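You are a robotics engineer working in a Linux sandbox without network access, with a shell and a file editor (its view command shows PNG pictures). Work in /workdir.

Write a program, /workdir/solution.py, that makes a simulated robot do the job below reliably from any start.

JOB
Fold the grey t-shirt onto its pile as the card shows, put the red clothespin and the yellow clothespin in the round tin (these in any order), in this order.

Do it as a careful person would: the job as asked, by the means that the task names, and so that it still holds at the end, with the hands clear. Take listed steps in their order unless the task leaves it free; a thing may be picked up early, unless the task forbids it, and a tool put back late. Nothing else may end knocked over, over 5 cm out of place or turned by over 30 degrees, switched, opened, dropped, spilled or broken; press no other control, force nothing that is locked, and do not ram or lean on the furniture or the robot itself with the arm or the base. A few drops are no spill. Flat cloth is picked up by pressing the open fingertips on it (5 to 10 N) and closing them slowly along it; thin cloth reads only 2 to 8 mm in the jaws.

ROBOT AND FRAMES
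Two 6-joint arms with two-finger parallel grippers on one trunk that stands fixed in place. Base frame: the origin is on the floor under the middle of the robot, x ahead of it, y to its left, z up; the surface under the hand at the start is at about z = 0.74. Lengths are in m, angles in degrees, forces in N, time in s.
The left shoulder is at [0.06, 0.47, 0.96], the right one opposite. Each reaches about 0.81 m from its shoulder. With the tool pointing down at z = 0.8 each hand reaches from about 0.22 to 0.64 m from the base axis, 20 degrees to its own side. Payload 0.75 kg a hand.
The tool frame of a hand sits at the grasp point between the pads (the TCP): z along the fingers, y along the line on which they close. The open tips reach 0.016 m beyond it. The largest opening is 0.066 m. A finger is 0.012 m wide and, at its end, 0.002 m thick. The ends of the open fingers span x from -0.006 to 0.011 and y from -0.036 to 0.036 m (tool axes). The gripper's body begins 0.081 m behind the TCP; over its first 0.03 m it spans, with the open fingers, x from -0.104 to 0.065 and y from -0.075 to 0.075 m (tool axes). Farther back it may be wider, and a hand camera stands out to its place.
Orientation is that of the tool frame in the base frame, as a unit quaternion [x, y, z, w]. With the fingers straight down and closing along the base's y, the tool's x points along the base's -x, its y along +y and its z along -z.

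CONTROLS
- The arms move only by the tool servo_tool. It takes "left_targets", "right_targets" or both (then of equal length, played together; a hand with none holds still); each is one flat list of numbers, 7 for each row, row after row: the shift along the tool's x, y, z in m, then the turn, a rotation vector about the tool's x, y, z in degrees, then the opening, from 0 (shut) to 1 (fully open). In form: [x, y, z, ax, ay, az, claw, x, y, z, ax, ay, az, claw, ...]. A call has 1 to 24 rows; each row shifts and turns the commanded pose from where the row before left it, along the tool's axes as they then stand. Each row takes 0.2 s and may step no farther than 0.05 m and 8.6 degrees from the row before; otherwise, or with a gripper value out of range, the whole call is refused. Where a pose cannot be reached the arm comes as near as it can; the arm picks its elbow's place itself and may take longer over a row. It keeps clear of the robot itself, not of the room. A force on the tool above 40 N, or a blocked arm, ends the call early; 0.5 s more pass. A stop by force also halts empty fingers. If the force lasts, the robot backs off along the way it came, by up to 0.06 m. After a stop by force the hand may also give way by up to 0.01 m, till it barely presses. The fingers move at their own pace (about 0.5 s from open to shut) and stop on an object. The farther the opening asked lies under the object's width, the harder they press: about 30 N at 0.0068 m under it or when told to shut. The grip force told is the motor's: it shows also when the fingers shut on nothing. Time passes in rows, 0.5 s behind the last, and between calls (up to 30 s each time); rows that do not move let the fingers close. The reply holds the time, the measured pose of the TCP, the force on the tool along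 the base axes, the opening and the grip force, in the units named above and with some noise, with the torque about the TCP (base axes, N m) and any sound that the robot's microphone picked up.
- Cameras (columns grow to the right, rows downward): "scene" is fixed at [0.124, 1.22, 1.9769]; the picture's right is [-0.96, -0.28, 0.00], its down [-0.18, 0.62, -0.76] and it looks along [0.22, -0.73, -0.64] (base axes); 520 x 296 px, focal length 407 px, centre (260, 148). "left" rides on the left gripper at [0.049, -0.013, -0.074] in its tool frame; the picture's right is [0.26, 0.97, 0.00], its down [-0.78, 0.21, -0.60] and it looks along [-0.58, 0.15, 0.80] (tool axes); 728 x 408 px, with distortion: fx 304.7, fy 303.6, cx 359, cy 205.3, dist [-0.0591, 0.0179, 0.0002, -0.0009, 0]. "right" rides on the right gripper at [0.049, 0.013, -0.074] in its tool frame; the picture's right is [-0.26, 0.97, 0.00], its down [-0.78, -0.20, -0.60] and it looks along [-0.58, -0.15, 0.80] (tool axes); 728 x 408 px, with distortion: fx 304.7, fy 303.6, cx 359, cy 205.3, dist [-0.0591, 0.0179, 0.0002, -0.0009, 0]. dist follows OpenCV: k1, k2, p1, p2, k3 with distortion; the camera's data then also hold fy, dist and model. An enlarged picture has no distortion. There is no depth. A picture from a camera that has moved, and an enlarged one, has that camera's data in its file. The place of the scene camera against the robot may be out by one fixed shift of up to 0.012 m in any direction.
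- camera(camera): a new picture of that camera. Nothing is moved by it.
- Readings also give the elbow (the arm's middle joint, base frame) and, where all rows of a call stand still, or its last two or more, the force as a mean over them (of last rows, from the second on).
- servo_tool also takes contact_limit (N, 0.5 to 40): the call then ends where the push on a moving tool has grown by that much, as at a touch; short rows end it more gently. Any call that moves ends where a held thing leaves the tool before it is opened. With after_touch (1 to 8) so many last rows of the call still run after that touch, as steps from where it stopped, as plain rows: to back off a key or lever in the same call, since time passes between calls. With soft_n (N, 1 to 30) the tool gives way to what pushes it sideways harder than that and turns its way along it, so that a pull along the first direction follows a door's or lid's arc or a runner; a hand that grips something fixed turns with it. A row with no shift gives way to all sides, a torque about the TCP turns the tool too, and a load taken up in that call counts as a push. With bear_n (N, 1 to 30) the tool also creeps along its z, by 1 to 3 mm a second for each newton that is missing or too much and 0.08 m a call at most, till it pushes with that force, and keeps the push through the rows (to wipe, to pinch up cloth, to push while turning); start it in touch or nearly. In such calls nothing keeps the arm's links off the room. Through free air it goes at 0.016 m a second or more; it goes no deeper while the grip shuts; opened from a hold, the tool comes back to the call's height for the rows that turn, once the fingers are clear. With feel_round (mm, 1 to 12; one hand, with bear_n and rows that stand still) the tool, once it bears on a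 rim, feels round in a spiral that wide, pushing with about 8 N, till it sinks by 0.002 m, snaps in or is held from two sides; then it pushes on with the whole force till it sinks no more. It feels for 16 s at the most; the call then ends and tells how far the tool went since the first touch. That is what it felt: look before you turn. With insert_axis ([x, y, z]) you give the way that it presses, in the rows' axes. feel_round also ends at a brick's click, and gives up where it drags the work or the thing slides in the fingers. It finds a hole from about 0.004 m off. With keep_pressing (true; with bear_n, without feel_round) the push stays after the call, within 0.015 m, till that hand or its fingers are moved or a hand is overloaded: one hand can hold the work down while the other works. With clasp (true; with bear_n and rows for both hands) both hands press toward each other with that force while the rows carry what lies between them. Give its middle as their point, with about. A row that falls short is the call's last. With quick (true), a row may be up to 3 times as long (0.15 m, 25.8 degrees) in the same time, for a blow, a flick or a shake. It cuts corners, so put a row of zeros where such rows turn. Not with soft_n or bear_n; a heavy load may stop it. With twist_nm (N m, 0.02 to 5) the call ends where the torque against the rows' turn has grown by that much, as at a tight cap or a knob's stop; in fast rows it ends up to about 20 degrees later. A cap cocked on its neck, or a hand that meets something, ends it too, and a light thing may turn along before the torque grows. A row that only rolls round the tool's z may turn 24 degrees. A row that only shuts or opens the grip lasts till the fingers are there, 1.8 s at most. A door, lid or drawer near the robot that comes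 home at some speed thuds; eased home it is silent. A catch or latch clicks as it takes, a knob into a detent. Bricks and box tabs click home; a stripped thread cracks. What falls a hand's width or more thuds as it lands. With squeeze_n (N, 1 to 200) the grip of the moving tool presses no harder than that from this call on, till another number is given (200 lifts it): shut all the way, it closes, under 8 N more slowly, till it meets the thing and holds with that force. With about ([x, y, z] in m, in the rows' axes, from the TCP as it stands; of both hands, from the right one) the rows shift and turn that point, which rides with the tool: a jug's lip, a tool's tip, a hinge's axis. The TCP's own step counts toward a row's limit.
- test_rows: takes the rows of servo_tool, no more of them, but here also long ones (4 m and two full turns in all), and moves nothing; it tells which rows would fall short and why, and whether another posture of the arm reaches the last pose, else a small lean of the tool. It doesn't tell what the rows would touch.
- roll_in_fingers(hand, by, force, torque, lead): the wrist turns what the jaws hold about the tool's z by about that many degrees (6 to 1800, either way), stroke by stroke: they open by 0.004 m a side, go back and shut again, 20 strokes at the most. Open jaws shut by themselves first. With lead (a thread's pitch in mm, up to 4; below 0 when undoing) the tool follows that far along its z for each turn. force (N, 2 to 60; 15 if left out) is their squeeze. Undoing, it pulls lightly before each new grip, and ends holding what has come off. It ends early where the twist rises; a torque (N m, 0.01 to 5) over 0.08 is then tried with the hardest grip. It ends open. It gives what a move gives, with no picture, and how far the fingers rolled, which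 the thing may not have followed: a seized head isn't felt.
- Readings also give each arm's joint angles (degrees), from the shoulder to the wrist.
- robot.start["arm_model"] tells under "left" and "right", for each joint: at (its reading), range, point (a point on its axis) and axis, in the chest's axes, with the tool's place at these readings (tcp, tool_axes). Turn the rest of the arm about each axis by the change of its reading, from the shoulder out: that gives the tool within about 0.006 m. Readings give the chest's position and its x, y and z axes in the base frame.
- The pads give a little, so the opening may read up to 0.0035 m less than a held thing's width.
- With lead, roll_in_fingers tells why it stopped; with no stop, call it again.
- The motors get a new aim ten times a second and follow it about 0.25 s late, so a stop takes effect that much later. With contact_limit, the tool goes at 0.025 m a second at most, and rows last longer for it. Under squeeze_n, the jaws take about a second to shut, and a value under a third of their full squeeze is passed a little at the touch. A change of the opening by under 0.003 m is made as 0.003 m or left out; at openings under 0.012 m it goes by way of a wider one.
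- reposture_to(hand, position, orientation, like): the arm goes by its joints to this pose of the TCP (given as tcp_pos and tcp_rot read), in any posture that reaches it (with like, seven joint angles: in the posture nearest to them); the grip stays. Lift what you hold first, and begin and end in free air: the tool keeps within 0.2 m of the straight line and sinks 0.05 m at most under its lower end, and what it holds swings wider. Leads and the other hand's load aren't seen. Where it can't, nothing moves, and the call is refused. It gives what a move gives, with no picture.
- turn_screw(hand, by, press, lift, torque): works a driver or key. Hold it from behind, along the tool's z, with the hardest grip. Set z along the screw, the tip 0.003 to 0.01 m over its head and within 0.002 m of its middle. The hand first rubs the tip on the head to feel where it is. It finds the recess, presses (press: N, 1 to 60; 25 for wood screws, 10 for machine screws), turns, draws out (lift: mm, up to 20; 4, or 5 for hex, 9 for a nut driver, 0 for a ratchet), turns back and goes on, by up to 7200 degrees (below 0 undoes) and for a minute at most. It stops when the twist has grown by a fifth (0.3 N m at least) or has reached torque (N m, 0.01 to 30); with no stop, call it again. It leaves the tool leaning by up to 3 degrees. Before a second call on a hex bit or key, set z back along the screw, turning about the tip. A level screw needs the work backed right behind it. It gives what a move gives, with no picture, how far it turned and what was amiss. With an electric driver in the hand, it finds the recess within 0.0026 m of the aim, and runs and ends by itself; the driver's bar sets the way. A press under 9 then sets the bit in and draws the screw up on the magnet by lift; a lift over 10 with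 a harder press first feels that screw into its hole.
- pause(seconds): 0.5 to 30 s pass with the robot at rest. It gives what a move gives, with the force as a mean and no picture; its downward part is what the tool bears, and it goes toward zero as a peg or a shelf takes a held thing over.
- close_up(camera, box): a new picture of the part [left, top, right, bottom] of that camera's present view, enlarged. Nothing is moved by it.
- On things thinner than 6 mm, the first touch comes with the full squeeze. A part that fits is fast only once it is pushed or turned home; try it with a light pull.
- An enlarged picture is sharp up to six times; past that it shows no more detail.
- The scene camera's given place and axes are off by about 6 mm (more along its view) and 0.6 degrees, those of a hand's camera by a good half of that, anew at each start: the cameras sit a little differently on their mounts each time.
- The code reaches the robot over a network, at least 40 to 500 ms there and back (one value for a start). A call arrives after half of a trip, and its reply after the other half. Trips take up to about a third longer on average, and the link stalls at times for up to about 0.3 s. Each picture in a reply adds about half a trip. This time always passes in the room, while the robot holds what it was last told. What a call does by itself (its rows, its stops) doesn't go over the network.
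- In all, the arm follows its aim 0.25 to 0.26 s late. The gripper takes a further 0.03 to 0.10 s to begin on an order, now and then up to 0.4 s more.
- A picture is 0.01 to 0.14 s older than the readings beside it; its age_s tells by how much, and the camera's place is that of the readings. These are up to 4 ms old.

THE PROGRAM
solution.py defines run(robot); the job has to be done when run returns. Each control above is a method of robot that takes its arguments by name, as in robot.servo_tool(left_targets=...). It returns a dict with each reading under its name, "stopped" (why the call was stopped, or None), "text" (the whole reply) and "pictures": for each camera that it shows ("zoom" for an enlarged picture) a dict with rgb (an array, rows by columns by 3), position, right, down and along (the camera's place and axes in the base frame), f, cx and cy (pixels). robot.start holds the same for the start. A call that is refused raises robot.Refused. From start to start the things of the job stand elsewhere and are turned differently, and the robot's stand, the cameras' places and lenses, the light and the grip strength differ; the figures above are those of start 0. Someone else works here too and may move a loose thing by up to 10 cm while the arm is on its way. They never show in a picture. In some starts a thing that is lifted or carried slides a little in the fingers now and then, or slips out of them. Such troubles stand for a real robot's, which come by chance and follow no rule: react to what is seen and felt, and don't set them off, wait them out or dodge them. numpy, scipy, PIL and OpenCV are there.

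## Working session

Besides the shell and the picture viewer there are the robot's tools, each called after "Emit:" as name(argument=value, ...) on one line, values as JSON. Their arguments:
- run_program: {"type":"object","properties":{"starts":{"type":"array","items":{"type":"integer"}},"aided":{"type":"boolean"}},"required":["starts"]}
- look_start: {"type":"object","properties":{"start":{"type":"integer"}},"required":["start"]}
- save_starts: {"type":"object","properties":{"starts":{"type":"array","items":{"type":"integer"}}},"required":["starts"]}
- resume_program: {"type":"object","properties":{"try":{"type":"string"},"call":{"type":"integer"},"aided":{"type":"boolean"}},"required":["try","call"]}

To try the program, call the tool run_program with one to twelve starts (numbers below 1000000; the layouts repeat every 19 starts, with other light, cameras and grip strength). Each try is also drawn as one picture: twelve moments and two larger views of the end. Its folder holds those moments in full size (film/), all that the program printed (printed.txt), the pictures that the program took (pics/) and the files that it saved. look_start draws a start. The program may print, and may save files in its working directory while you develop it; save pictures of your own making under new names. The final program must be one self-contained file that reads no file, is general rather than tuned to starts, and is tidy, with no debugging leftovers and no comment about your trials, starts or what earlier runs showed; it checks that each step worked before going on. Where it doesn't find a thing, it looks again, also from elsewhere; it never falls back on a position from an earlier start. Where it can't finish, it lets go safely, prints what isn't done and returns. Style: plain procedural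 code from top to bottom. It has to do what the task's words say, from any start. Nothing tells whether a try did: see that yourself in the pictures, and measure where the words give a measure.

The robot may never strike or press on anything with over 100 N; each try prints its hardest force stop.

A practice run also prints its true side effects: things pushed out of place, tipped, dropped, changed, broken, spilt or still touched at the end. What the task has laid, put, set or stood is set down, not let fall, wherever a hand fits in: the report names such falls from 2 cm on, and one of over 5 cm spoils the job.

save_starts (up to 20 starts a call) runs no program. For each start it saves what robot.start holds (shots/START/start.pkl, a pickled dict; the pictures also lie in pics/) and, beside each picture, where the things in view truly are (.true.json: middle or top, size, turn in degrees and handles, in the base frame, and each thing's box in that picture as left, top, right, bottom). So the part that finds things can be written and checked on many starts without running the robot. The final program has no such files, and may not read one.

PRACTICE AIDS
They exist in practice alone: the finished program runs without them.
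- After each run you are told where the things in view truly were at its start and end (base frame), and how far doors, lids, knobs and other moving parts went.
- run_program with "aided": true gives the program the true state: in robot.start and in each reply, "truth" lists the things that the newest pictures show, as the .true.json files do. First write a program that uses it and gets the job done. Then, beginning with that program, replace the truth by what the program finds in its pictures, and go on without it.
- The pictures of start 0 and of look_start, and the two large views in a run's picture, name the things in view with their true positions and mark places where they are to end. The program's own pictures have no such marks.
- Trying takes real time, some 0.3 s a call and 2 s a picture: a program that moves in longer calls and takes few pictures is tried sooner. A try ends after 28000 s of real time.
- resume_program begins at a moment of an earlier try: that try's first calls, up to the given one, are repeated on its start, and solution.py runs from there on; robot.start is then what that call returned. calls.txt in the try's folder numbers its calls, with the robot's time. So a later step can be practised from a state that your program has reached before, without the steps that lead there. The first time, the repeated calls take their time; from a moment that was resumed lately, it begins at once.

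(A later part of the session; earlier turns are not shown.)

```bash
cd /workdir && cat src/c_things.py src/d_cloth.py
```

```text
# ---------------------------------------------------------------- the tin and the clothespins

WORK_AREA = np.array([(0.1, -0.31), (0.6, -0.31), (0.72, -0.22), (0.72, 0.16), (0.58, 0.26), (0.1, 0.29)])


def opening(hand):
    return S["reply"][hand + "_opening"]


def height(hand):
    return fingertips(*where(hand))[2] - TABLE


def span(hand, xy):
    """Level distance from a shoulder."""
    return np.linalg.norm(np.asarray(xy)[..., :2] - SHOULDER[hand][:2], axis=-1)


def tips_at(xy, above, R, grip=None):
    """Waypoint with the fingertips so far above a place on the table."""
    return tcp_for(at(xy, TABLE + above), R), R, grip


def rise(hands, above):
    """Take the hands straight up till the fingertips are at least so high."""
    low = {h: (S["aim"][h][0] + (above - height(h)) * UP, None, None) for h in hands if height(h) < above - 0.02}
    if low:
        move(low)


def stand_back(hand):
    """Bring a hand out of the other one's way."""
    if SIDE[hand] * S["aim"][hand][0][1] < 0.36 or height(hand) < 0.12:
        rise([hand], 0.15)
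        move({hand: (vec(0.3, 0.42 * SIDE[hand], 1.05), tool(90), 1.0)})


def obstacles(*ignored):
    blocked = ~S["table"] | S["tall"] | S["pile"]["mask"] | S["heap"]
    for name, (middle, _) in S["things"].items():
        if name not in ignored:
            blocked |= spot_of(middle, SIZE[name])
    return blocked


def look_for(name, hand):
    """Find a thing afresh: from close by, else from above, else from all round."""
    stand_back(other(hand))
    found = find_thing(look_at(hand, S["things"][name][0], 0.36), name)
    for postures in ([OVERVIEW], SURVEY[2:8]):
        if found is None:
            found = find_thing([view for q in postures for view in views_from(q)], name)
    if found is not None:
        S["things"][name] = found
    return found is not None


def plan_carry(name, goal, steepest=44):
    """Hand, place of the grip against the thing's middle, and the tool's axes at both ends; or None.

    The tin is taken by its wall and keeps its heading; a clothespin is taken across its middle.
    """
    start, turn = S["things"][name]
    if name in PINS:
        grips = [(turn + side + off, 0) for side in (90, -90) for off in (0, -12, 12)]
        swings, above = sorted(range(-180, 180, 15), key=abs), 0.0
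    else:
        grips = [(closing, side) for closing in range(0, 360, 12) for side in (1, -1)]
        swings, above = [0], 0.025
    for tilt, lean in itertools.product((0, 8, 14), sorted(range(-28, steepest + 1, 4), key=abs)):
        plans = []
        for hand, (closing, side) in itertools.product(HANDS, grips):
            R = tipped(tool(closing, lean, closing - 90), tilt, 180)
            offset = side * (TIN_RADIUS - 0.002) * toward(closing)
            first = tips_at(start + offset, above, R)[:2]
            if max(span(hand, start), span(hand, goal)) > 0.75 or not (reaches(hand, *first) and clears_stand(*first)):
                continue
            for swing in swings:
                last = tips_at(goal + offset, above, spin(2, swing) @ R)[:2]
                if reaches(hand, *last) and clears_stand(*last):
                    rolls = joints_for(hand, *first)[5], joints_for(hand, *last)[5]
                    skew = abs(wrap(closing - turn - 90, 180)) if name in PINS else 0
                    cost = max(np.abs(rolls)) + abs(rolls[0] - rolls[1]) + 8 * skew + 200 * span(hand, goal)
                    plans.append((cost, hand, offset, R, last[1]))
                    break
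        if plans:
            return min(plans, key=lambda plan: plan[0])[1:]
    return None


def lower_to(hand, xy, above, R, grip, rows=()):
    """Bring the fingertips down to a height over a place, making up for the arm's lag."""
    move({hand: tips_at(xy, above + 0.035, R)}, {hand: tips_at(xy, above + 0.02, R), "step": 0.015})
    p = tips_at(xy, above, R)[0] + np.clip(lag(hand), -0.012, 0.012)
    return move({hand: (p, R, None), "step": 0.01}, {"rows": 1}, {hand: (None, None, grip)}, *rows)


def carry(name, goal, plan, drop=0.0, over=0.02):
    """Take a thing to a place, so far over the table, and set it down. Returns False if it got lost."""
    hand, offset, first, last = plan
    start = S["things"][name][0]
    above = 0.003 if name in PINS else TIN_RIM - TABLE - 0.022
    move({hand: tips_at(start + offset, 0.13, first, 0.6)})
    held = lower_to(hand, start + offset, above, first, 0.0) and (name not in PINS or opening(hand) > 0.006)
    if held:
        held = move({hand: tips_at(start + offset, above + over, first), "step": 0.02},
                    {hand: tips_at(goal + offset, above + over, last), "step": 0.03})
        held = held and (name not in PINS or opening(hand) > 0.006)
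    if held:
        if over > 0.04:
            move({hand: tips_at(goal + offset + lag(hand)[:2], above + drop + 0.03, last), "step": 0.02})
        p = tips_at(goal + offset, above + drop, last)[0] + np.clip(lag(hand), -0.01, 0.01) * vec(1, 1, 0) - 0.004 * UP
        move({hand: (p, last, None), "step": 0.01}, {"rows": 2})
        S["things"][name] = goal, S["things"][name][1] + heading(last[:2, 1]) - heading(first[:2, 1])
    p, R, _ = S["aim"][hand]
    move({hand: (None, None, 0.42)}, {hand: (p - 0.07 * R[:, 2], R, None), "step": 0.025},
         {hand: (p - 0.07 * R[:, 2] + 0.08 * UP, R, 0.6)})
    return held


def way_to(name, goal, blocked):
    """The next place to take a thing to: the goal itself, or a corner or change of hands on the way."""
    start = S["things"][name][0]
    room = clearance(blocked)
    need = min(SIZE[name] + 0.015, value_at(room, start), value_at(room, goal)) - 0.003
    open_places = (room > SIZE[name] + 0.01) & (GRID[..., 0] > 0.28) & ~spot_of(start, 0.08)
    stops = np.vstack([goal, GRID[::10, ::10][open_places[::10, ::10]]])
    shares = np.linspace(0, 1, 25)[:, None, None]
    detour = np.arange(len(stops)) > 0
    cost = 0.1 * detour
    for end in (start, goal):
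        tight = np.maximum(need - value_at(room, end + shares * (stops - end)).min(0), 0)
        stretch = np.min([np.maximum(span(h, stops), span(h, end)) + 0.1 * np.maximum(span(h, stops) - 0.6, 0) * detour
                          for h in HANDS], axis=0)
        cost = cost + np.linalg.norm(stops - end, axis=1) + (50 if name == "tin" else 0.5) * tight
        cost = cost + 2 * np.maximum(stretch - 0.6, 0) * np.where(detour, 1.5, 1) + 50 * np.maximum(stretch - 0.715, 0)
    return stops[np.argmin(cost)]


def nearer_hand(*places):
    return min(HANDS, key=lambda h: max(span(h, xy) for xy in places))


def bring(name, goal, near_enough=0.025):
    """Move a thing over the table to a place, leg by leg, looking at it before and after each."""
    hand = nearer_hand(S["things"][name][0], goal)
    for _ in range(6):
        if not look_for(name, hand):
            return False
        start = S["things"][name][0]
        if length(goal - start) < near_enough:
            return True
        blocked = obstacles(name)
        stop = way_to(name, goal, blocked)
        plan = plan_carry(name, stop)
        while plan is None and length(stop - start) > 0.03:
            stop = stop + 0.015 * unit(start - stop)
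            plan = plan_carry(name, stop)
        if plan is None:
            return False
        hand = plan[0]
        stand_back(other(hand))
        line = start + np.linspace(0, 1, 25)[:, None] * (stop - start)
        free = name == "tin" or value_at(clearance(blocked & S["table"]), line).min() > 0.04
        carry(name, stop, plan, over=0.02 if free else 0.11)
    return False


def parking_place(name, taken, *ignored):
    """A place for a thing that is well clear of the area that the shirt needs."""
    start, size = S["things"][name][0], SIZE[name]
    places = GRID[::5, ::5][np.all(GRID[::5, ::5] > (0.28, -0.81), axis=2)]
    aside = value_at(clearance(taken), places) - size
    room = value_at(clearance(obstacles(name, *ignored) & S["table"]), places) - size
    edge = value_at(clearance(~S["table"]), places) - size
    stretch = np.min([span(h, places) for h in HANDS], axis=0)
    direct = np.min([np.maximum(span(h, places), span(h, start)) for h in HANDS], axis=0) < 0.715
    score = (np.minimum(aside, 0.05) + 0.25 * np.minimum(aside, 0.1) + 2 * np.minimum(room, 0.03)
             + 4 * np.minimum(edge, 0.01) + 0.02 * direct + 0.015 * (places[:, 1] > 0.1)
             - 0.04 * np.linalg.norm(places - start, axis=1)
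             - 0.3 * np.maximum(stretch - 0.62, 0) - 9 * np.maximum(stretch - 0.71, 0) - (stretch < 0.22))
    return places[np.argmax(score)]


def clear_work_area():
    """Put the clothespins and the tin aside, so that the shirt can be spread."""
    taken = patch(WORK_AREA + (0, S["spot"][1])) | S["pile"]["mask"] | S["tall"]
    home = S["things"]["tin"][0]
    place = parking_place("tin", taken, *PINS)
    corner = way_to("tin", place, obstacles("tin", *PINS))
    lane = cv2.polylines(np.zeros(taken.shape, np.uint8), [cell_of([home, corner, place])], False, 1) > 0
    for pin in sorted(PINS, key=lambda pin: -S["things"][pin][0][1]):
        bring(pin, parking_place(pin, taken | grown(lane, TIN_RADIUS - 0.02) | spot_of(place, TIN_RADIUS), "tin"))
    if look_for("tin", nearer_hand(home)):
        S["tin home"] = S["things"]["tin"][0]
        bring("tin", place, 0.02)


def is_in_tin(pin):
    """Look down into the tin for a clothespin."""
    middle = S["things"]["tin"][0]
    hand = nearer_hand(middle)
    stand_back(other(hand))
    c = chart(look_at(hand, middle, 0.36)[0], TIN_RIM)
    return area(c[pin] & c["seen"] & spot_of(middle, TIN_RADIUS)) > 0.0001


def put_in_tin(pin, onto):
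    """Set a clothespin down in the tin, on a floor so high; it changes hands on the way if need be."""
    for _ in range(5):
        if not look_for(pin, nearer_hand(S["things"][pin][0])):
            return is_in_tin(pin)
        plan = plan_carry(pin, S["things"]["tin"][0], steepest=28)
        if plan is None:
            bring(pin, handover_place(pin))
            continue
        if not look_for("tin", plan[0]) or not look_for(pin, plan[0]):
            continue
        plan = plan_carry(pin, S["things"]["tin"][0], steepest=28)
        if plan and carry(pin, S["things"]["tin"][0], plan, drop=onto, over=0.1) and is_in_tin(pin):
            return True
    return False


def handover_place(pin):
    """A free place for a clothespin from which the hand nearer to the tin can take it upright."""
    hand, start = nearer_hand(S["things"]["tin"][0]), S["things"][pin][0]
    places = GRID[::5, ::5][GRID[::5, ::5, 0] > 0.29]
    room = value_at(clearance(obstacles(pin)), places)
    cost = np.maximum(span(hand, places), span(nearer_hand(start), places)) + 5 * np.maximum(0.08 - room, 0)
    return places[np.argmin(cost + (np.linalg.norm(places - start, axis=1) < 0.04))]
# ---------------------------------------------------------------- handling cloth

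JOINT_STIFFNESS = vec(150, 150, 150, 50, 50, 50)


def pinch_axes(hand, xy, closing, slack):
    """Tool axes for a pinch: the closing line level and near a heading, the tool as upright as can be."""
    choices = []
    outward = xy + 0.008 * toward(bearing(hand, xy))
    for off, flip in itertools.product(sorted(range(-90, 91, 10), key=abs), (0, 180)):
        if choices and abs(off) > slack:
            break
        turn = closing + off + flip
        for lean in sorted(range(-27, 40, 3), key=abs):
            R = tool(turn, lean, turn - 90)
            p = tips_at(outward, 0.0, R)[0]
            if reaches(hand, p, R) and clears_stand(tips_at(xy, -0.01, R)[0], R):
                choices.append((abs(lean) + 30 * abs(off) / max(slack, 1) + 0.12 * abs(joints_for(hand, p, R)[5]), R))
                break
    return min(choices, key=lambda choice: choice[0])[1] if choices else None


def pressing(hand, p, R, force):
    """The change of aim that makes the soft arm press its fingertips straight down."""
    q, step = joints_for(hand, p, R), 0.01
    slope = np.array([fingertips(*pose_of(hand, q + e)) - fingertips(p, R) for e in step * np.eye(6)]) / np.radians(step)
    give = slope.T @ (slope[:, 2] / JOINT_STIFFNESS)
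    return -give / give[2] * np.clip(force * give[2], 0.001 * force, 0.004 * force)


def holds(*hands):
    return all(0.0012 < opening(h) < 0.02 for h in hands)


def try_pinch(grips, width, force, floor):
    axes = {h: pinch_axes(h, *grip) for h, grip in grips.items()}
    if any(R is None for R in axes.values()):
        return

    def level(above):
        return {h: tips_at(grips[h][0], floor + above, axes[h], width) for h in grips}

    way = [level(0.11)] if max(height(h) for h in grips) > floor + 0.07 else []
    if not move(*way, level(0.04), level(0.022)):
        return
    press = {}
    for h in grips:
        p = level(0.0)[h][0]
        press[h] = p + np.clip(lag(h), -0.012, 0.012) + pressing(h, p, axes[h], force)
        S["closing"][h], S["axes"][h] = heading(axes[h][:2, 1]), axes[h]
    lift = dict({h: (level(0.03)[h][0], None, 0.0) for h in grips}, rows=2)
    if not move(dict({h: (press[h] + 0.002 * UP, None, None) for h in grips}, rows=3), {"rows": 1},
                dict({h: (press[h], None, 0.1) for h in grips}, rows=5), {h: (None, None, 0.0) for h in grips}, lift):
        move({h: (None, None, 0.0) for h in grips}, lift)


def pinch(grips, width=0.6, floor=0.0, thickness=0.0):
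    """Press open fingertips on the cloth at {hand: (place, closing heading, slack)}, shut them slowly, lift a little."""
    for more, force in ((0.0, 6.0), (0.15, 8.0)):
        try_pinch(grips, min(width + more, 1.0), force, floor)
        grips = {h: grip for h, grip in grips.items() if not holds(h) or opening(h) < thickness}
        if not grips:
            return True
    return False


def held_at(hand, xy, above, lean=0.0, azimuth=0.0, turn=0.0):
    return tips_at(xy, above, tool(S["closing"][hand] + turn, lean, azimuth))


def mirror_turn(hand, axis):
    """How far a pinch turns when its cloth is folded over a line with this heading."""
    return 2 * wrap(axis - S["closing"][hand] + 90, 180)


def tips_of(hand):
    return fingertips(*where(hand))[:2]


def let_go(*hands):
    """Open the fingers and take them up out of the cloth."""
    out = {h: S["aim"][h][0] - 0.035 * S["aim"][h][1][:, 2] for h in hands}
    move(dict({h: (S["aim"][h][0] + 0.002 * UP, None, 0.4) for h in hands}, rows=2),
         dict({h: (out[h], None, None) for h in hands}, rows=2), {h: (out[h] + 0.09 * UP, None, None) for h in hands})


def put_down():
    """Lay whatever the hands still hold onto the middle of the table, and let go."""
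    hands = [h for h in HANDS if holds(h)]
    if hands and max(height(h) for h in hands) > 0.08:
        if len(hands) == 1:
            rise([other(hands[0])], 0.15)
            move({other(hands[0]): posture(other(hands[0]), ASIDE)})
        move(*[{h: held_at(h, (x, 0.12 * SIDE[h] * (len(hands) - 1)), above) for h in hands}
               for x, above in ((0.45, 0.5), (0.58, 0.35), (0.33, 0.02))])
    let_go(*[h for h in HANDS if opening(h) < 0.02 or height(h) < 0.08])


def just_inside(mask, point, inset=0.022, slack=90):
    """A pinch a little way in from a point of the outline."""
    inward = unit(GRID[mask & spot_of(point, 0.05)].mean(0) - point)
    return point + inset * inward, heading(inward) + 90, slack


def outermost(mask, direction):
    points = outline(mask)
    return points[np.argmax(points @ toward(direction))]


def hands_apart():
    return length(tips_of("left") - tips_of("right"))


def lay(width, depths, middle):
    """Hang the shirt taut between both hands and draw it over the table toward the robot, which spreads it.

    It hangs down between the two depths; the middle between the hands is at the given y.
    """
    end = S["spot"][0]

    def line(x, above):
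        return {h: held_at(h, (x, middle + SIDE[h] * width / 2), above) for h in HANDS}

    knee = end + 1.35 * depths[0]
    return move(line(max(knee + 0.02, end + 1.1 * depths[1]), depths[1] + 0.03), {"rows": 2}) and holds(*HANDS) \
        and move(line(knee, depths[0]), line(end + 0.04, 0.045), dict(line(end, 0.015), rows=2)) and holds(*HANDS)


def turn_with_cloth():
    """The hands are to turn as the line between them turns across the table."""
    for hand in HANDS:
        S["closing"][hand] += wrap(90 - heading(tips_of("left") - tips_of("right")))
```

```bash
cd /workdir && cat src/e_shirt.py src/f_run.py
```

```text
# ---------------------------------------------------------------- spreading the shirt

# The folded shirt's width at the hem and at the collar: the hem is to lie hidden under the rest.
FOLDED_WIDTH = vec(0.19, 0.208)
# Where the shirt is pinched, in the pattern: a fold uses up a little cloth.
FOLD_LINE = np.array([(0.122, 0.424), (0.102, 0.018)])
SHOULDER_SPOT = vec(0.185, 0.395)
HEM_EDGE = [(0.05, 0.0), HEM_CORNER, (HEM_CORNER[0], 0.14)]
STRETCH = 0.022
# With the pinched edge at this heading, the collar's band falls open as the shirt hangs.
HANGING_EDGE = -41
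# The collar's heading and the left hand's place in the pattern, by the corner that lies farthest.
DIAGONALS = {"hem": (132, (0.14, 0.39)), "other sleeve": (48, (-0.155, 0.385)), "own sleeve": (-39, (-0.12, 0.085))}
V = {}


def take_from_heap(shirt):
    """Draw the heap's leftmost lobe, a sleeve, out of it; the left hand takes it by the shoulder."""
    grip = just_inside(shirt["mask"], outermost(shirt["mask"], 85))
    hand = "left" if span("left", grip[0]) < 0.67 else "right"
    goal = vec(0.375, 0.1 if hand == "right" else min(grip[0][1] + 0.19, S["left"] - 0.08))
    if not pinch({hand: grip}):
        return False
    move({hand: held_at(hand, goal + 0.02 * unit(grip[0] - goal), 0.05)}, {hand: held_at(hand, goal, 0.015)})
    let_go(hand)
    shirt = see_shirt(*HANDS)
    if shirt is None:
        return False
    points = outline(shirt["mask"])
    tip = points[np.argmin(np.linalg.norm(points - goal - 0.03 * unit(goal - grip[0]), axis=1))]
    points = points[np.abs(np.linalg.norm(points - tip, axis=1) - 0.095) < 0.003]
    if len(points) == 0 or not pinch({"left": just_inside(shirt["mask"], points[np.argmax(points[:, 0])], 0.016, 20)}):
        return False
    S["closing"]["left"] += wrap(HANGING_EDGE - S["closing"]["left"], 180)
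    return True


def take_corner(shirt):
    """The left hand takes the farthest corner that it reaches."""
    for direction in range(15, 100, 15):
        grip = just_inside(shirt["mask"], outermost(shirt["mask"], direction))
        if span("left", grip[0]) < 0.68:
            return pinch({"left": grip})
    return take_from_heap(shirt)


def take_tail():
    """Hang the shirt from the left hand and drag it out; the right hand takes the end that trails.

    Gives the length of cloth between the hands, or None.
    """
    drag = [{"left": held_at("left", xy, above), "step": 0.04}
            for xy, above in (((0.38, -0.08), 0.54), ((0.38, -0.02), 0.47), ((0.39, 0.19), 0.42), ((0.4, 0.31), 0.3))]
    drag[-1]["right"] = posture("right", OVERVIEW)
    if not move({"left": held_at("left", (0.38, -0.08), 0.63), "right": posture("right", ASIDE)}, {"rows": 3}, *drag):
        return None
    shirt = see_shirt("right")
    if shirt is None or not holds("left"):
        return None
    tail = outermost(shirt["mask"], -105)
    if tail[1] > 0.16 or not pinch({"right": just_inside(shirt["mask"], tail)}):
        return None
    return min(length(fingertips(*where("left")) - at(tail, TABLE)) + 0.01, 0.52)


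def far_corner(shirt, tip):
    """Which corner of the shirt lies farthest after a lay by a diagonal, and the match that tells it."""
    fits = {}
    for corner, (collar, held) in DIAGONALS.items():
        fit = fit_pattern(shirt, range(collar - 12, collar + 13, 3), tip[0] - 0.15)
        fits[corner] = dict(fit, gap=fit["gap"] + 0.05 * length(in_pattern(fit, tips_of("left")) - held))
    corner = min(fits, key=lambda corner: fits[corner]["gap"])
    return corner if fits[corner]["gap"] < 0.015 else None, fits[corner]


def open_out(shirt):
    """From a heap, lay the shirt out with its collar to the left.

    Hung by a shoulder it trails the opposite hem corner. Laid by these two it shows the other hem
    corner or the other sleeve. Laid by a shoulder and the hem corner below it, it lies open.
    """
    if not (take_from_heap if area(shirt["mask"]) < 0.055 else take_corner)(shirt):
        return
    for _ in range(4):
        width = take_tail()
        if width is None or not lay(width, (0.24, 0.31), S["spot"][1] - 0.04):
            return
        let_go("right")
        shirt = see_shirt("right")
        if shirt is None or not holds("left"):
            return
        mask = shirt["mask"]
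        tip = outermost(mask, 0)
        corner, fit = far_corner(shirt, tip)
        S["face up"] = corner != "hem" and shows_print(shirt)
        if corner == "hem":
            grips = {"right": just_inside(mask, tip)}
        else:
            let_go("left")
            grips = {"left": just_inside(mask, outermost(mask, 15))}
        if corner in ("other sleeve", "own sleeve"):
            side = vec(np.sign(fit["up"][1]), 1)
            fit = fit_part(shirt, fit, side * TOP_EDGE)
            spots = on_pattern(fit, side * np.linspace(SHOULDER_SPOT, (0.09, 0.443), 8))
            grips["left"] = spots[np.argmin(np.maximum(span("left", spots), 0.685))], heading(fit["up"]) + 90, 90
        if corner == "other sleeve":
            grips["right"] = just_inside(mask, outermost(mask, -110))
        if not pinch(grips):
            return
        if "right" in grips:
            lay_by_side(hands_apart(), S["spot"][1])
            return


def shows_print(shirt):
    return area(shirt["print"]) > 0.0001


def lay_by_side(width, middle):
    """Lay the shirt, held at a shoulder and at the hem, with its collar to the left. This turns it over."""
    turn_with_cloth()
    laid = lay(width + STRETCH, (0.27, 0.385), middle)
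    if laid:
        S["face up"] = not S["face up"]
        let_go(*HANDS)
    return laid


# ---------------------------------------------------------------- folding

def in_pattern(fit, points):
    return (np.asarray(points) - fit["hem"]) @ np.array([-across(fit["up"]), fit["up"]]).T


def lies_open(shirt, fit):
    """Whether the far side of the shirt lies spread, from the collar to the hem."""
    parts = max(fit_part(shirt, fit, part)["gap"] for part in (TOP_EDGE, HEM_EDGE))
    return fit["edge"] > 0.5 and fit["gap"] < (0.02 if parts < 0.008 else 0.014)


def turn_over(shirt, fit):
    """Lift the shirt by its far fold line and lay it on its other face, with that side folded in."""
    grips = {}
    for hand, edge, point in zip(HANDS, (TOP_EDGE, HEM_EDGE), FOLD_LINE):
        part = fit_part(shirt, fit, edge)
        grips[hand] = np.minimum(on_pattern(part, point), (1, S["left"] - 0.015)), heading(part["up"]) + 90, 10
    middle = max(S["spot"][1], 0.038) if S["face up"] else S["spot"][1]
    if pinch(grips):
        laid = lay_by_side(min(length(FOLD_LINE[0] - FOLD_LINE[1]), hands_apart() + 0.015), middle)
        S["folds"] = int(laid and not S["face up"])


def near_fold(shirt, fit):
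    """Where the near fold runs in the pattern, at hem and collar; None if it isn't straight and in its place."""
    sideways, along = in_pattern(fit, outline(shirt["mask"])).T
    edge = (sideways < 0) & (along > 0.04) & (along < min(0.41, S["left"] - fit["hem"][1] - 0.025))
    if edge.sum() < 100 or fit["gap"] > 0.008:
        return None
    line = np.polyfit(along[edge], sideways[edge], 1)
    ends = np.polyval(line, (0.0, 0.45))
    crooked = np.percentile(np.abs(np.polyval(line, along[edge]) - sideways[edge]), 95)
    return ends if crooked < 0.015 and np.all(np.abs(ends + FOLDED_WIDTH / 2) < (0.028, 0.022)) else None


def fold_far_side(shirt, fit):
    """Take the far sleeve and hem corner and fold them in."""
    # The crease forms a little inside the line that the hands swing about.
    crease = 0.75 * FOLDED_WIDTH + 0.5 * near_fold(shirt, fit) + 0.012
    line = on_pattern(fit, np.c_[crease, (0.0, 0.45)])
    up = unit(line[1] - line[0])
    inward = across(up)
    grips = {"left": (on_pattern(fit_part(shirt, fit, TOP_EDGE), (0.255, 0.36)), heading(up) - 90, 20),
             "right": (on_pattern(fit_part(shirt, fit, HEM_EDGE), (0.157, 0.018)), heading(inward), 10)}
    if not pinch(grips, width=0.45):
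        return
    arms = {h: (line[0] - grips[h][0]) @ inward for h in HANDS}
    way = []
    for angle in range(45, 181, 45):
        c, s = toward(angle)
        way.append({h: tips_at(grips[h][0] + arms[h] * (1 - c) * inward, 0.02 + 0.85 * s * arms[h],
                               spin(2, mirror_turn(h, heading(up)) * angle / 180) @ S["axes"][h]) for h in HANDS})
    way[-1]["left"] = way[-1]["left"][0] + at(-0.01 * inward, 0.04), *way[-1]["left"][1:]
    S["folds"] = 2 if move(*[dict(w, step=0.03) for w in way]) and holds(*HANDS) else 0


def box_of(mask):
    """Middle, the way to the left end, length and width of the rectangle round a mask, and how well it is filled."""
    middle, size, angle = cv2.minAreaRect(outline(mask).astype(np.float32))
    turn = wrap(angle - 90, 90) + 90
    up = toward(turn)
    return {"middle": np.array(middle, float), "up": up, "length": np.ptp(outline(mask) @ up),
            "width": np.ptp(outline(mask) @ across(up)), "full": area(mask) / (size[0] * size[1])}


def end_of(mask, box, way):
    """The middle of the left (1) or right (-1) end of a folded shirt."""
    line = box["middle"] + way * np.arange(0, 0.3, CELL)[:, None] * box["up"]
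    return line[value_at(mask, line)][-1]


def fold_hem(shirt, box):
    """Lift the hem by its corners, which draws the collar within reach, and lay it up to the collar."""
    up, far, hem = box["up"], -across(box["up"]), end_of(shirt["mask"], box, -1)
    points = GRID[shirt["mask"]] - hem
    edges = np.percentile(points[np.abs(points @ up - 0.04) < 0.015] @ far, (1, 99))
    inset = np.clip((edges[1] - edges[0] - 0.156) / 2, 0.011, 0.018)
    near = hem + (edges[0] + inset) * far + 0.016 * up
    grips = {"left": (near + np.clip(span("left", near) - 0.685, 0, 0.03) * up, heading(up) - 32, 30),
             "right": (hem + (edges[1] - inset) * far + 0.015 * up, heading(up), 0)}
    if not pinch(grips):
        return
    top = min(-0.17 - grips["left"][0][1], 0)
    goal = top + 0.235
    way = []
    for along, above, lean in ((top, 0.1, 30), (top, 0.27, 29), (0.55 * top + 0.45 * goal, 0.175, 28),
                               (0.2 * top + 0.8 * goal, 0.09, 26), (goal, 0.028, 24)):
        way.append({h: held_at(h, grips[h][0] + along * up, above, lean * (h == "left"), -60) for h in HANDS})
    S["folds"] = 3 if move(*[dict(w, step=0.035) for w in way]) and holds(*HANDS) else 0


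# ---------------------------------------------------------------- onto the pile

PILE_TOP = 0.041


def on_pile(sideways, along):
    """The place so far to the left of the pile's middle and so far toward its collars."""
    return S["pile"]["middle"] + sideways * across(S["pile"]["collar"]) + along * S["pile"]["collar"]


def over_pile(along, above, lean):
    """Waypoint for the right hand so high over the pile's middle line, leaning as much of the wish as it can."""
    for share in np.linspace(1, 0, 8):
        p, R, _ = held_at("right", on_pile(0, along), PILE_TOP + above, share * lean, heading(S["pile"]["collar"]))
        if clears_stand(p, R) and reaches("right", p - 0.02 * at(toward(bearing("right", p)), 0), R):
            break
    return {"right": (p, R, None), "step": 0.03}


def put_on_pile(shirt, box):
    """Take the folded shirt by its fold, turn it over as it hangs and draw it onto the pile."""
    up, fold = box["up"], end_of(shirt["mask"], box, -1)
    if not pinch({"right": (fold + 0.03 * up, heading(up), 0)}, width=1.0, floor=0.003, thickness=0.0055):
        return False
    S["folds"] = 0
    hang, far_edge = box["length"] - 0.048, box["length"] / 2 - 0.016
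    way = [{"right": held_at("right", fold + 0.45 * hang * up, 0.7 * hang), "step": 0.035},
           {"right": held_at("right", fold + 0.55 * hang * up, hang + 0.1), "step": 0.035}]
    S["closing"]["right"] += wrap(heading(-S["pile"]["collar"]) - heading(up))
    if not move(*way, over_pile(far_edge + V["drag"], hang + 0.05, V["air lean"]), {"rows": 3}) or not holds("right"):
        return False
    # Along this curve the hanging cloth stays taut, and its far end comes to lie at the pile's far edge.
    heights, spans = hang * vec(0.1, 0.4, 0.67, 0.89, 1.0), hang * vec(0.97, 0.81, 0.55, 0.2, 0.0)
    way = []
    for above in [h for h in heights[::-1] if h > V["release"] + 0.02] + [V["release"]]:
        left = (above - V["release"]) / (hang - V["release"])
        way.append(over_pile(far_edge + V["drag"] * left - np.interp(above, heights, spans), above, V["air lean"] * left))
    move(*way)
    let_go("right")
    return True


def see_print():
    """Where the picture and the lettering of the print lie on the pile, each as (to the left, toward the collars)."""
    c = chart(look_at("right", S["pile"]["middle"], 0.45)[0], TABLE + PILE_TOP + 0.022)
    yellow = c["yellow"] & c["seen"] & spot_of(S["pile"]["middle"], 0.15)
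    cores = blobs(grown(yellow, -0.008))
    if not cores:
        return None
    axes = np.array([across(S["pile"]["collar"]), S["pile"]["collar"]]).T
    picture = (GRID[grown(cores[0], 0.012) & yellow] - S["pile"]["middle"]) @ axes
    points = (GRID[yellow] - S["pile"]["middle"]) @ axes
    lettering = points[np.abs(points[:, 1] - picture[:, 1].mean() + 0.06) < 0.022]
    if len(lettering) < 100:
        return None
    tip = picture[picture[:, 1] > np.percentile(picture[:, 1], 90)].mean(0)
    return {"tip": tip, "picture": picture.mean(0),
            "lettering": vec(np.percentile(lettering[:, 0], (2, 98)).mean(), lettering[:, 1].mean())}


def wipe(start, end, above, force):
    """Draw the shut fingertips over the shirt on the pile."""
    start, end = on_pile(*start), on_pile(*end)
    R = pinch_axes("right", max(start, end, key=lambda xy: span("right", xy)), heading(end - start), 30)
    if R is None or not clears_stand(tips_at(min(start, end, key=lambda xy: xy[0]), PILE_TOP, R)[0], R):
        return
    if move(*[{"right": tips_at(start, PILE_TOP + z, R, 0.0)} for z in (0.12, 0.07, 0.055)]):
        p = tips_at(start, PILE_TOP + above, R)[0]
        p = p + np.clip(lag("right"), -0.012, 0.012) + pressing("right", p, R, force)
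        move({"right": (p, None, None), "rows": 3}, {"right": (p + at(end - start, 0), None, None), "step": 0.015},
             {"rows": 1}, {"right": (p + at(end - start, 0.07), None, None), "rows": 2})
    rise(["right"], 0.15)


def off_middle(along):
    """How far the shirt's middle line lies to the left of the pile's, so far toward the collars."""
    tip, lettering = S["print"]["tip"], S["print"]["lettering"]
    return tip[0] + (along - tip[1]) * (tip[0] - lettering[0]) / (tip[1] - lettering[1])


def wipe_aside(along, side, more):
    """Wipe the shirt's middle line to one side, so much beyond the pile's. Gives the slack that this took up."""
    before = off_middle(along)
    start, travel = before + 0.045 * side, min(max(-before * side, 0) + more, 0.05)
    wipe((start, along), (start + travel * side, along), *V["touch"])
    S["print"] = see_print() or S["print"]
    return travel - (off_middle(along) - before) * side


def smooth_on_pile():
    """Wipe the shirt out to both sides, at its collar and at its fold, and bring its print to the middle."""
    S["print"] = see_print()
    if S["print"] is None:
        return False
    for along, most in ((0.07, 4), (-0.07, 3)):
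        side = -np.sign(off_middle(along))
        for n in range(most):
            slack = wipe_aside(along, side * (-1) ** n, 0.022)
            if n > 0 and slack < 0.014:
                break
    for _ in range(3):
        along = max((0.07, -0.07), key=lambda along: abs(off_middle(along)))
        if abs(off_middle(along)) > 0.009:
            wipe_aside(along, -np.sign(off_middle(along)), 0.005)
    off = S["print"]["picture"][1] - 0.003
    if abs(off) > 0.01:
        wipe((0, off - 0.07 * np.sign(off)), (0, -0.076 * np.sign(off)), 0.006, 3.0)
    return True


def fold_shirt():
    """Spread the shirt, fold it as the card shows and put it on its pile. Each step goes by what is seen."""
    S["face up"], S["folds"] = False, 0
    for _ in range(24):
        put_down()
        shirt = see_shirt(*HANDS)
        if shirt is None:
            return False
        box, fit = box_of(shirt["mask"]), fit_pattern(shirt, range(70, 115, 2), S["spot"][0] + 0.08)
        S["face up"] |= shows_print(shirt)
        folds = 0 if shows_print(shirt) else S["folds"]
        if folds == 3 and 0.21 < box["length"] < 0.28 and box["width"] < 0.245 and box["full"] > 0.82:
            if put_on_pile(shirt, box):
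                return smooth_on_pile()
        elif folds >= 2 and 0.42 < box["length"] < 0.5 and 0.17 < box["width"] < 0.235 and box["full"] > 0.88:
            fold_hem(shirt, box)
        elif folds >= 1 and near_fold(shirt, fit) is not None:
            fold_far_side(shirt, fit)
        elif lies_open(shirt, fit):
            turn_over(shirt, fit)
        else:
            S["folds"] = 0
            open_out(shirt)
    return False
# ---------------------------------------------------------------- the job

def run(robot):
    begin(robot)
    missing = survey()
    if missing:
        print("Nothing done; not found:", ", ".join(missing))
        return
    clear_work_area()
    if not fold_shirt():
        print("The shirt is not folded onto its pile.")
    put_down()
    S["heap"] = S["pile"]["mask"]
    if "tin home" in S and not bring("tin", S["tin home"]):
        print("The tin is not back in its place.")
    onto = 0.004
    for pin in PINS:
        if put_in_tin(pin, onto):
            del S["things"][pin]
            onto += 0.011
        else:
            print("The", pin, "clothespin is not in the tin.")
    rise(HANDS, 0.2)
```

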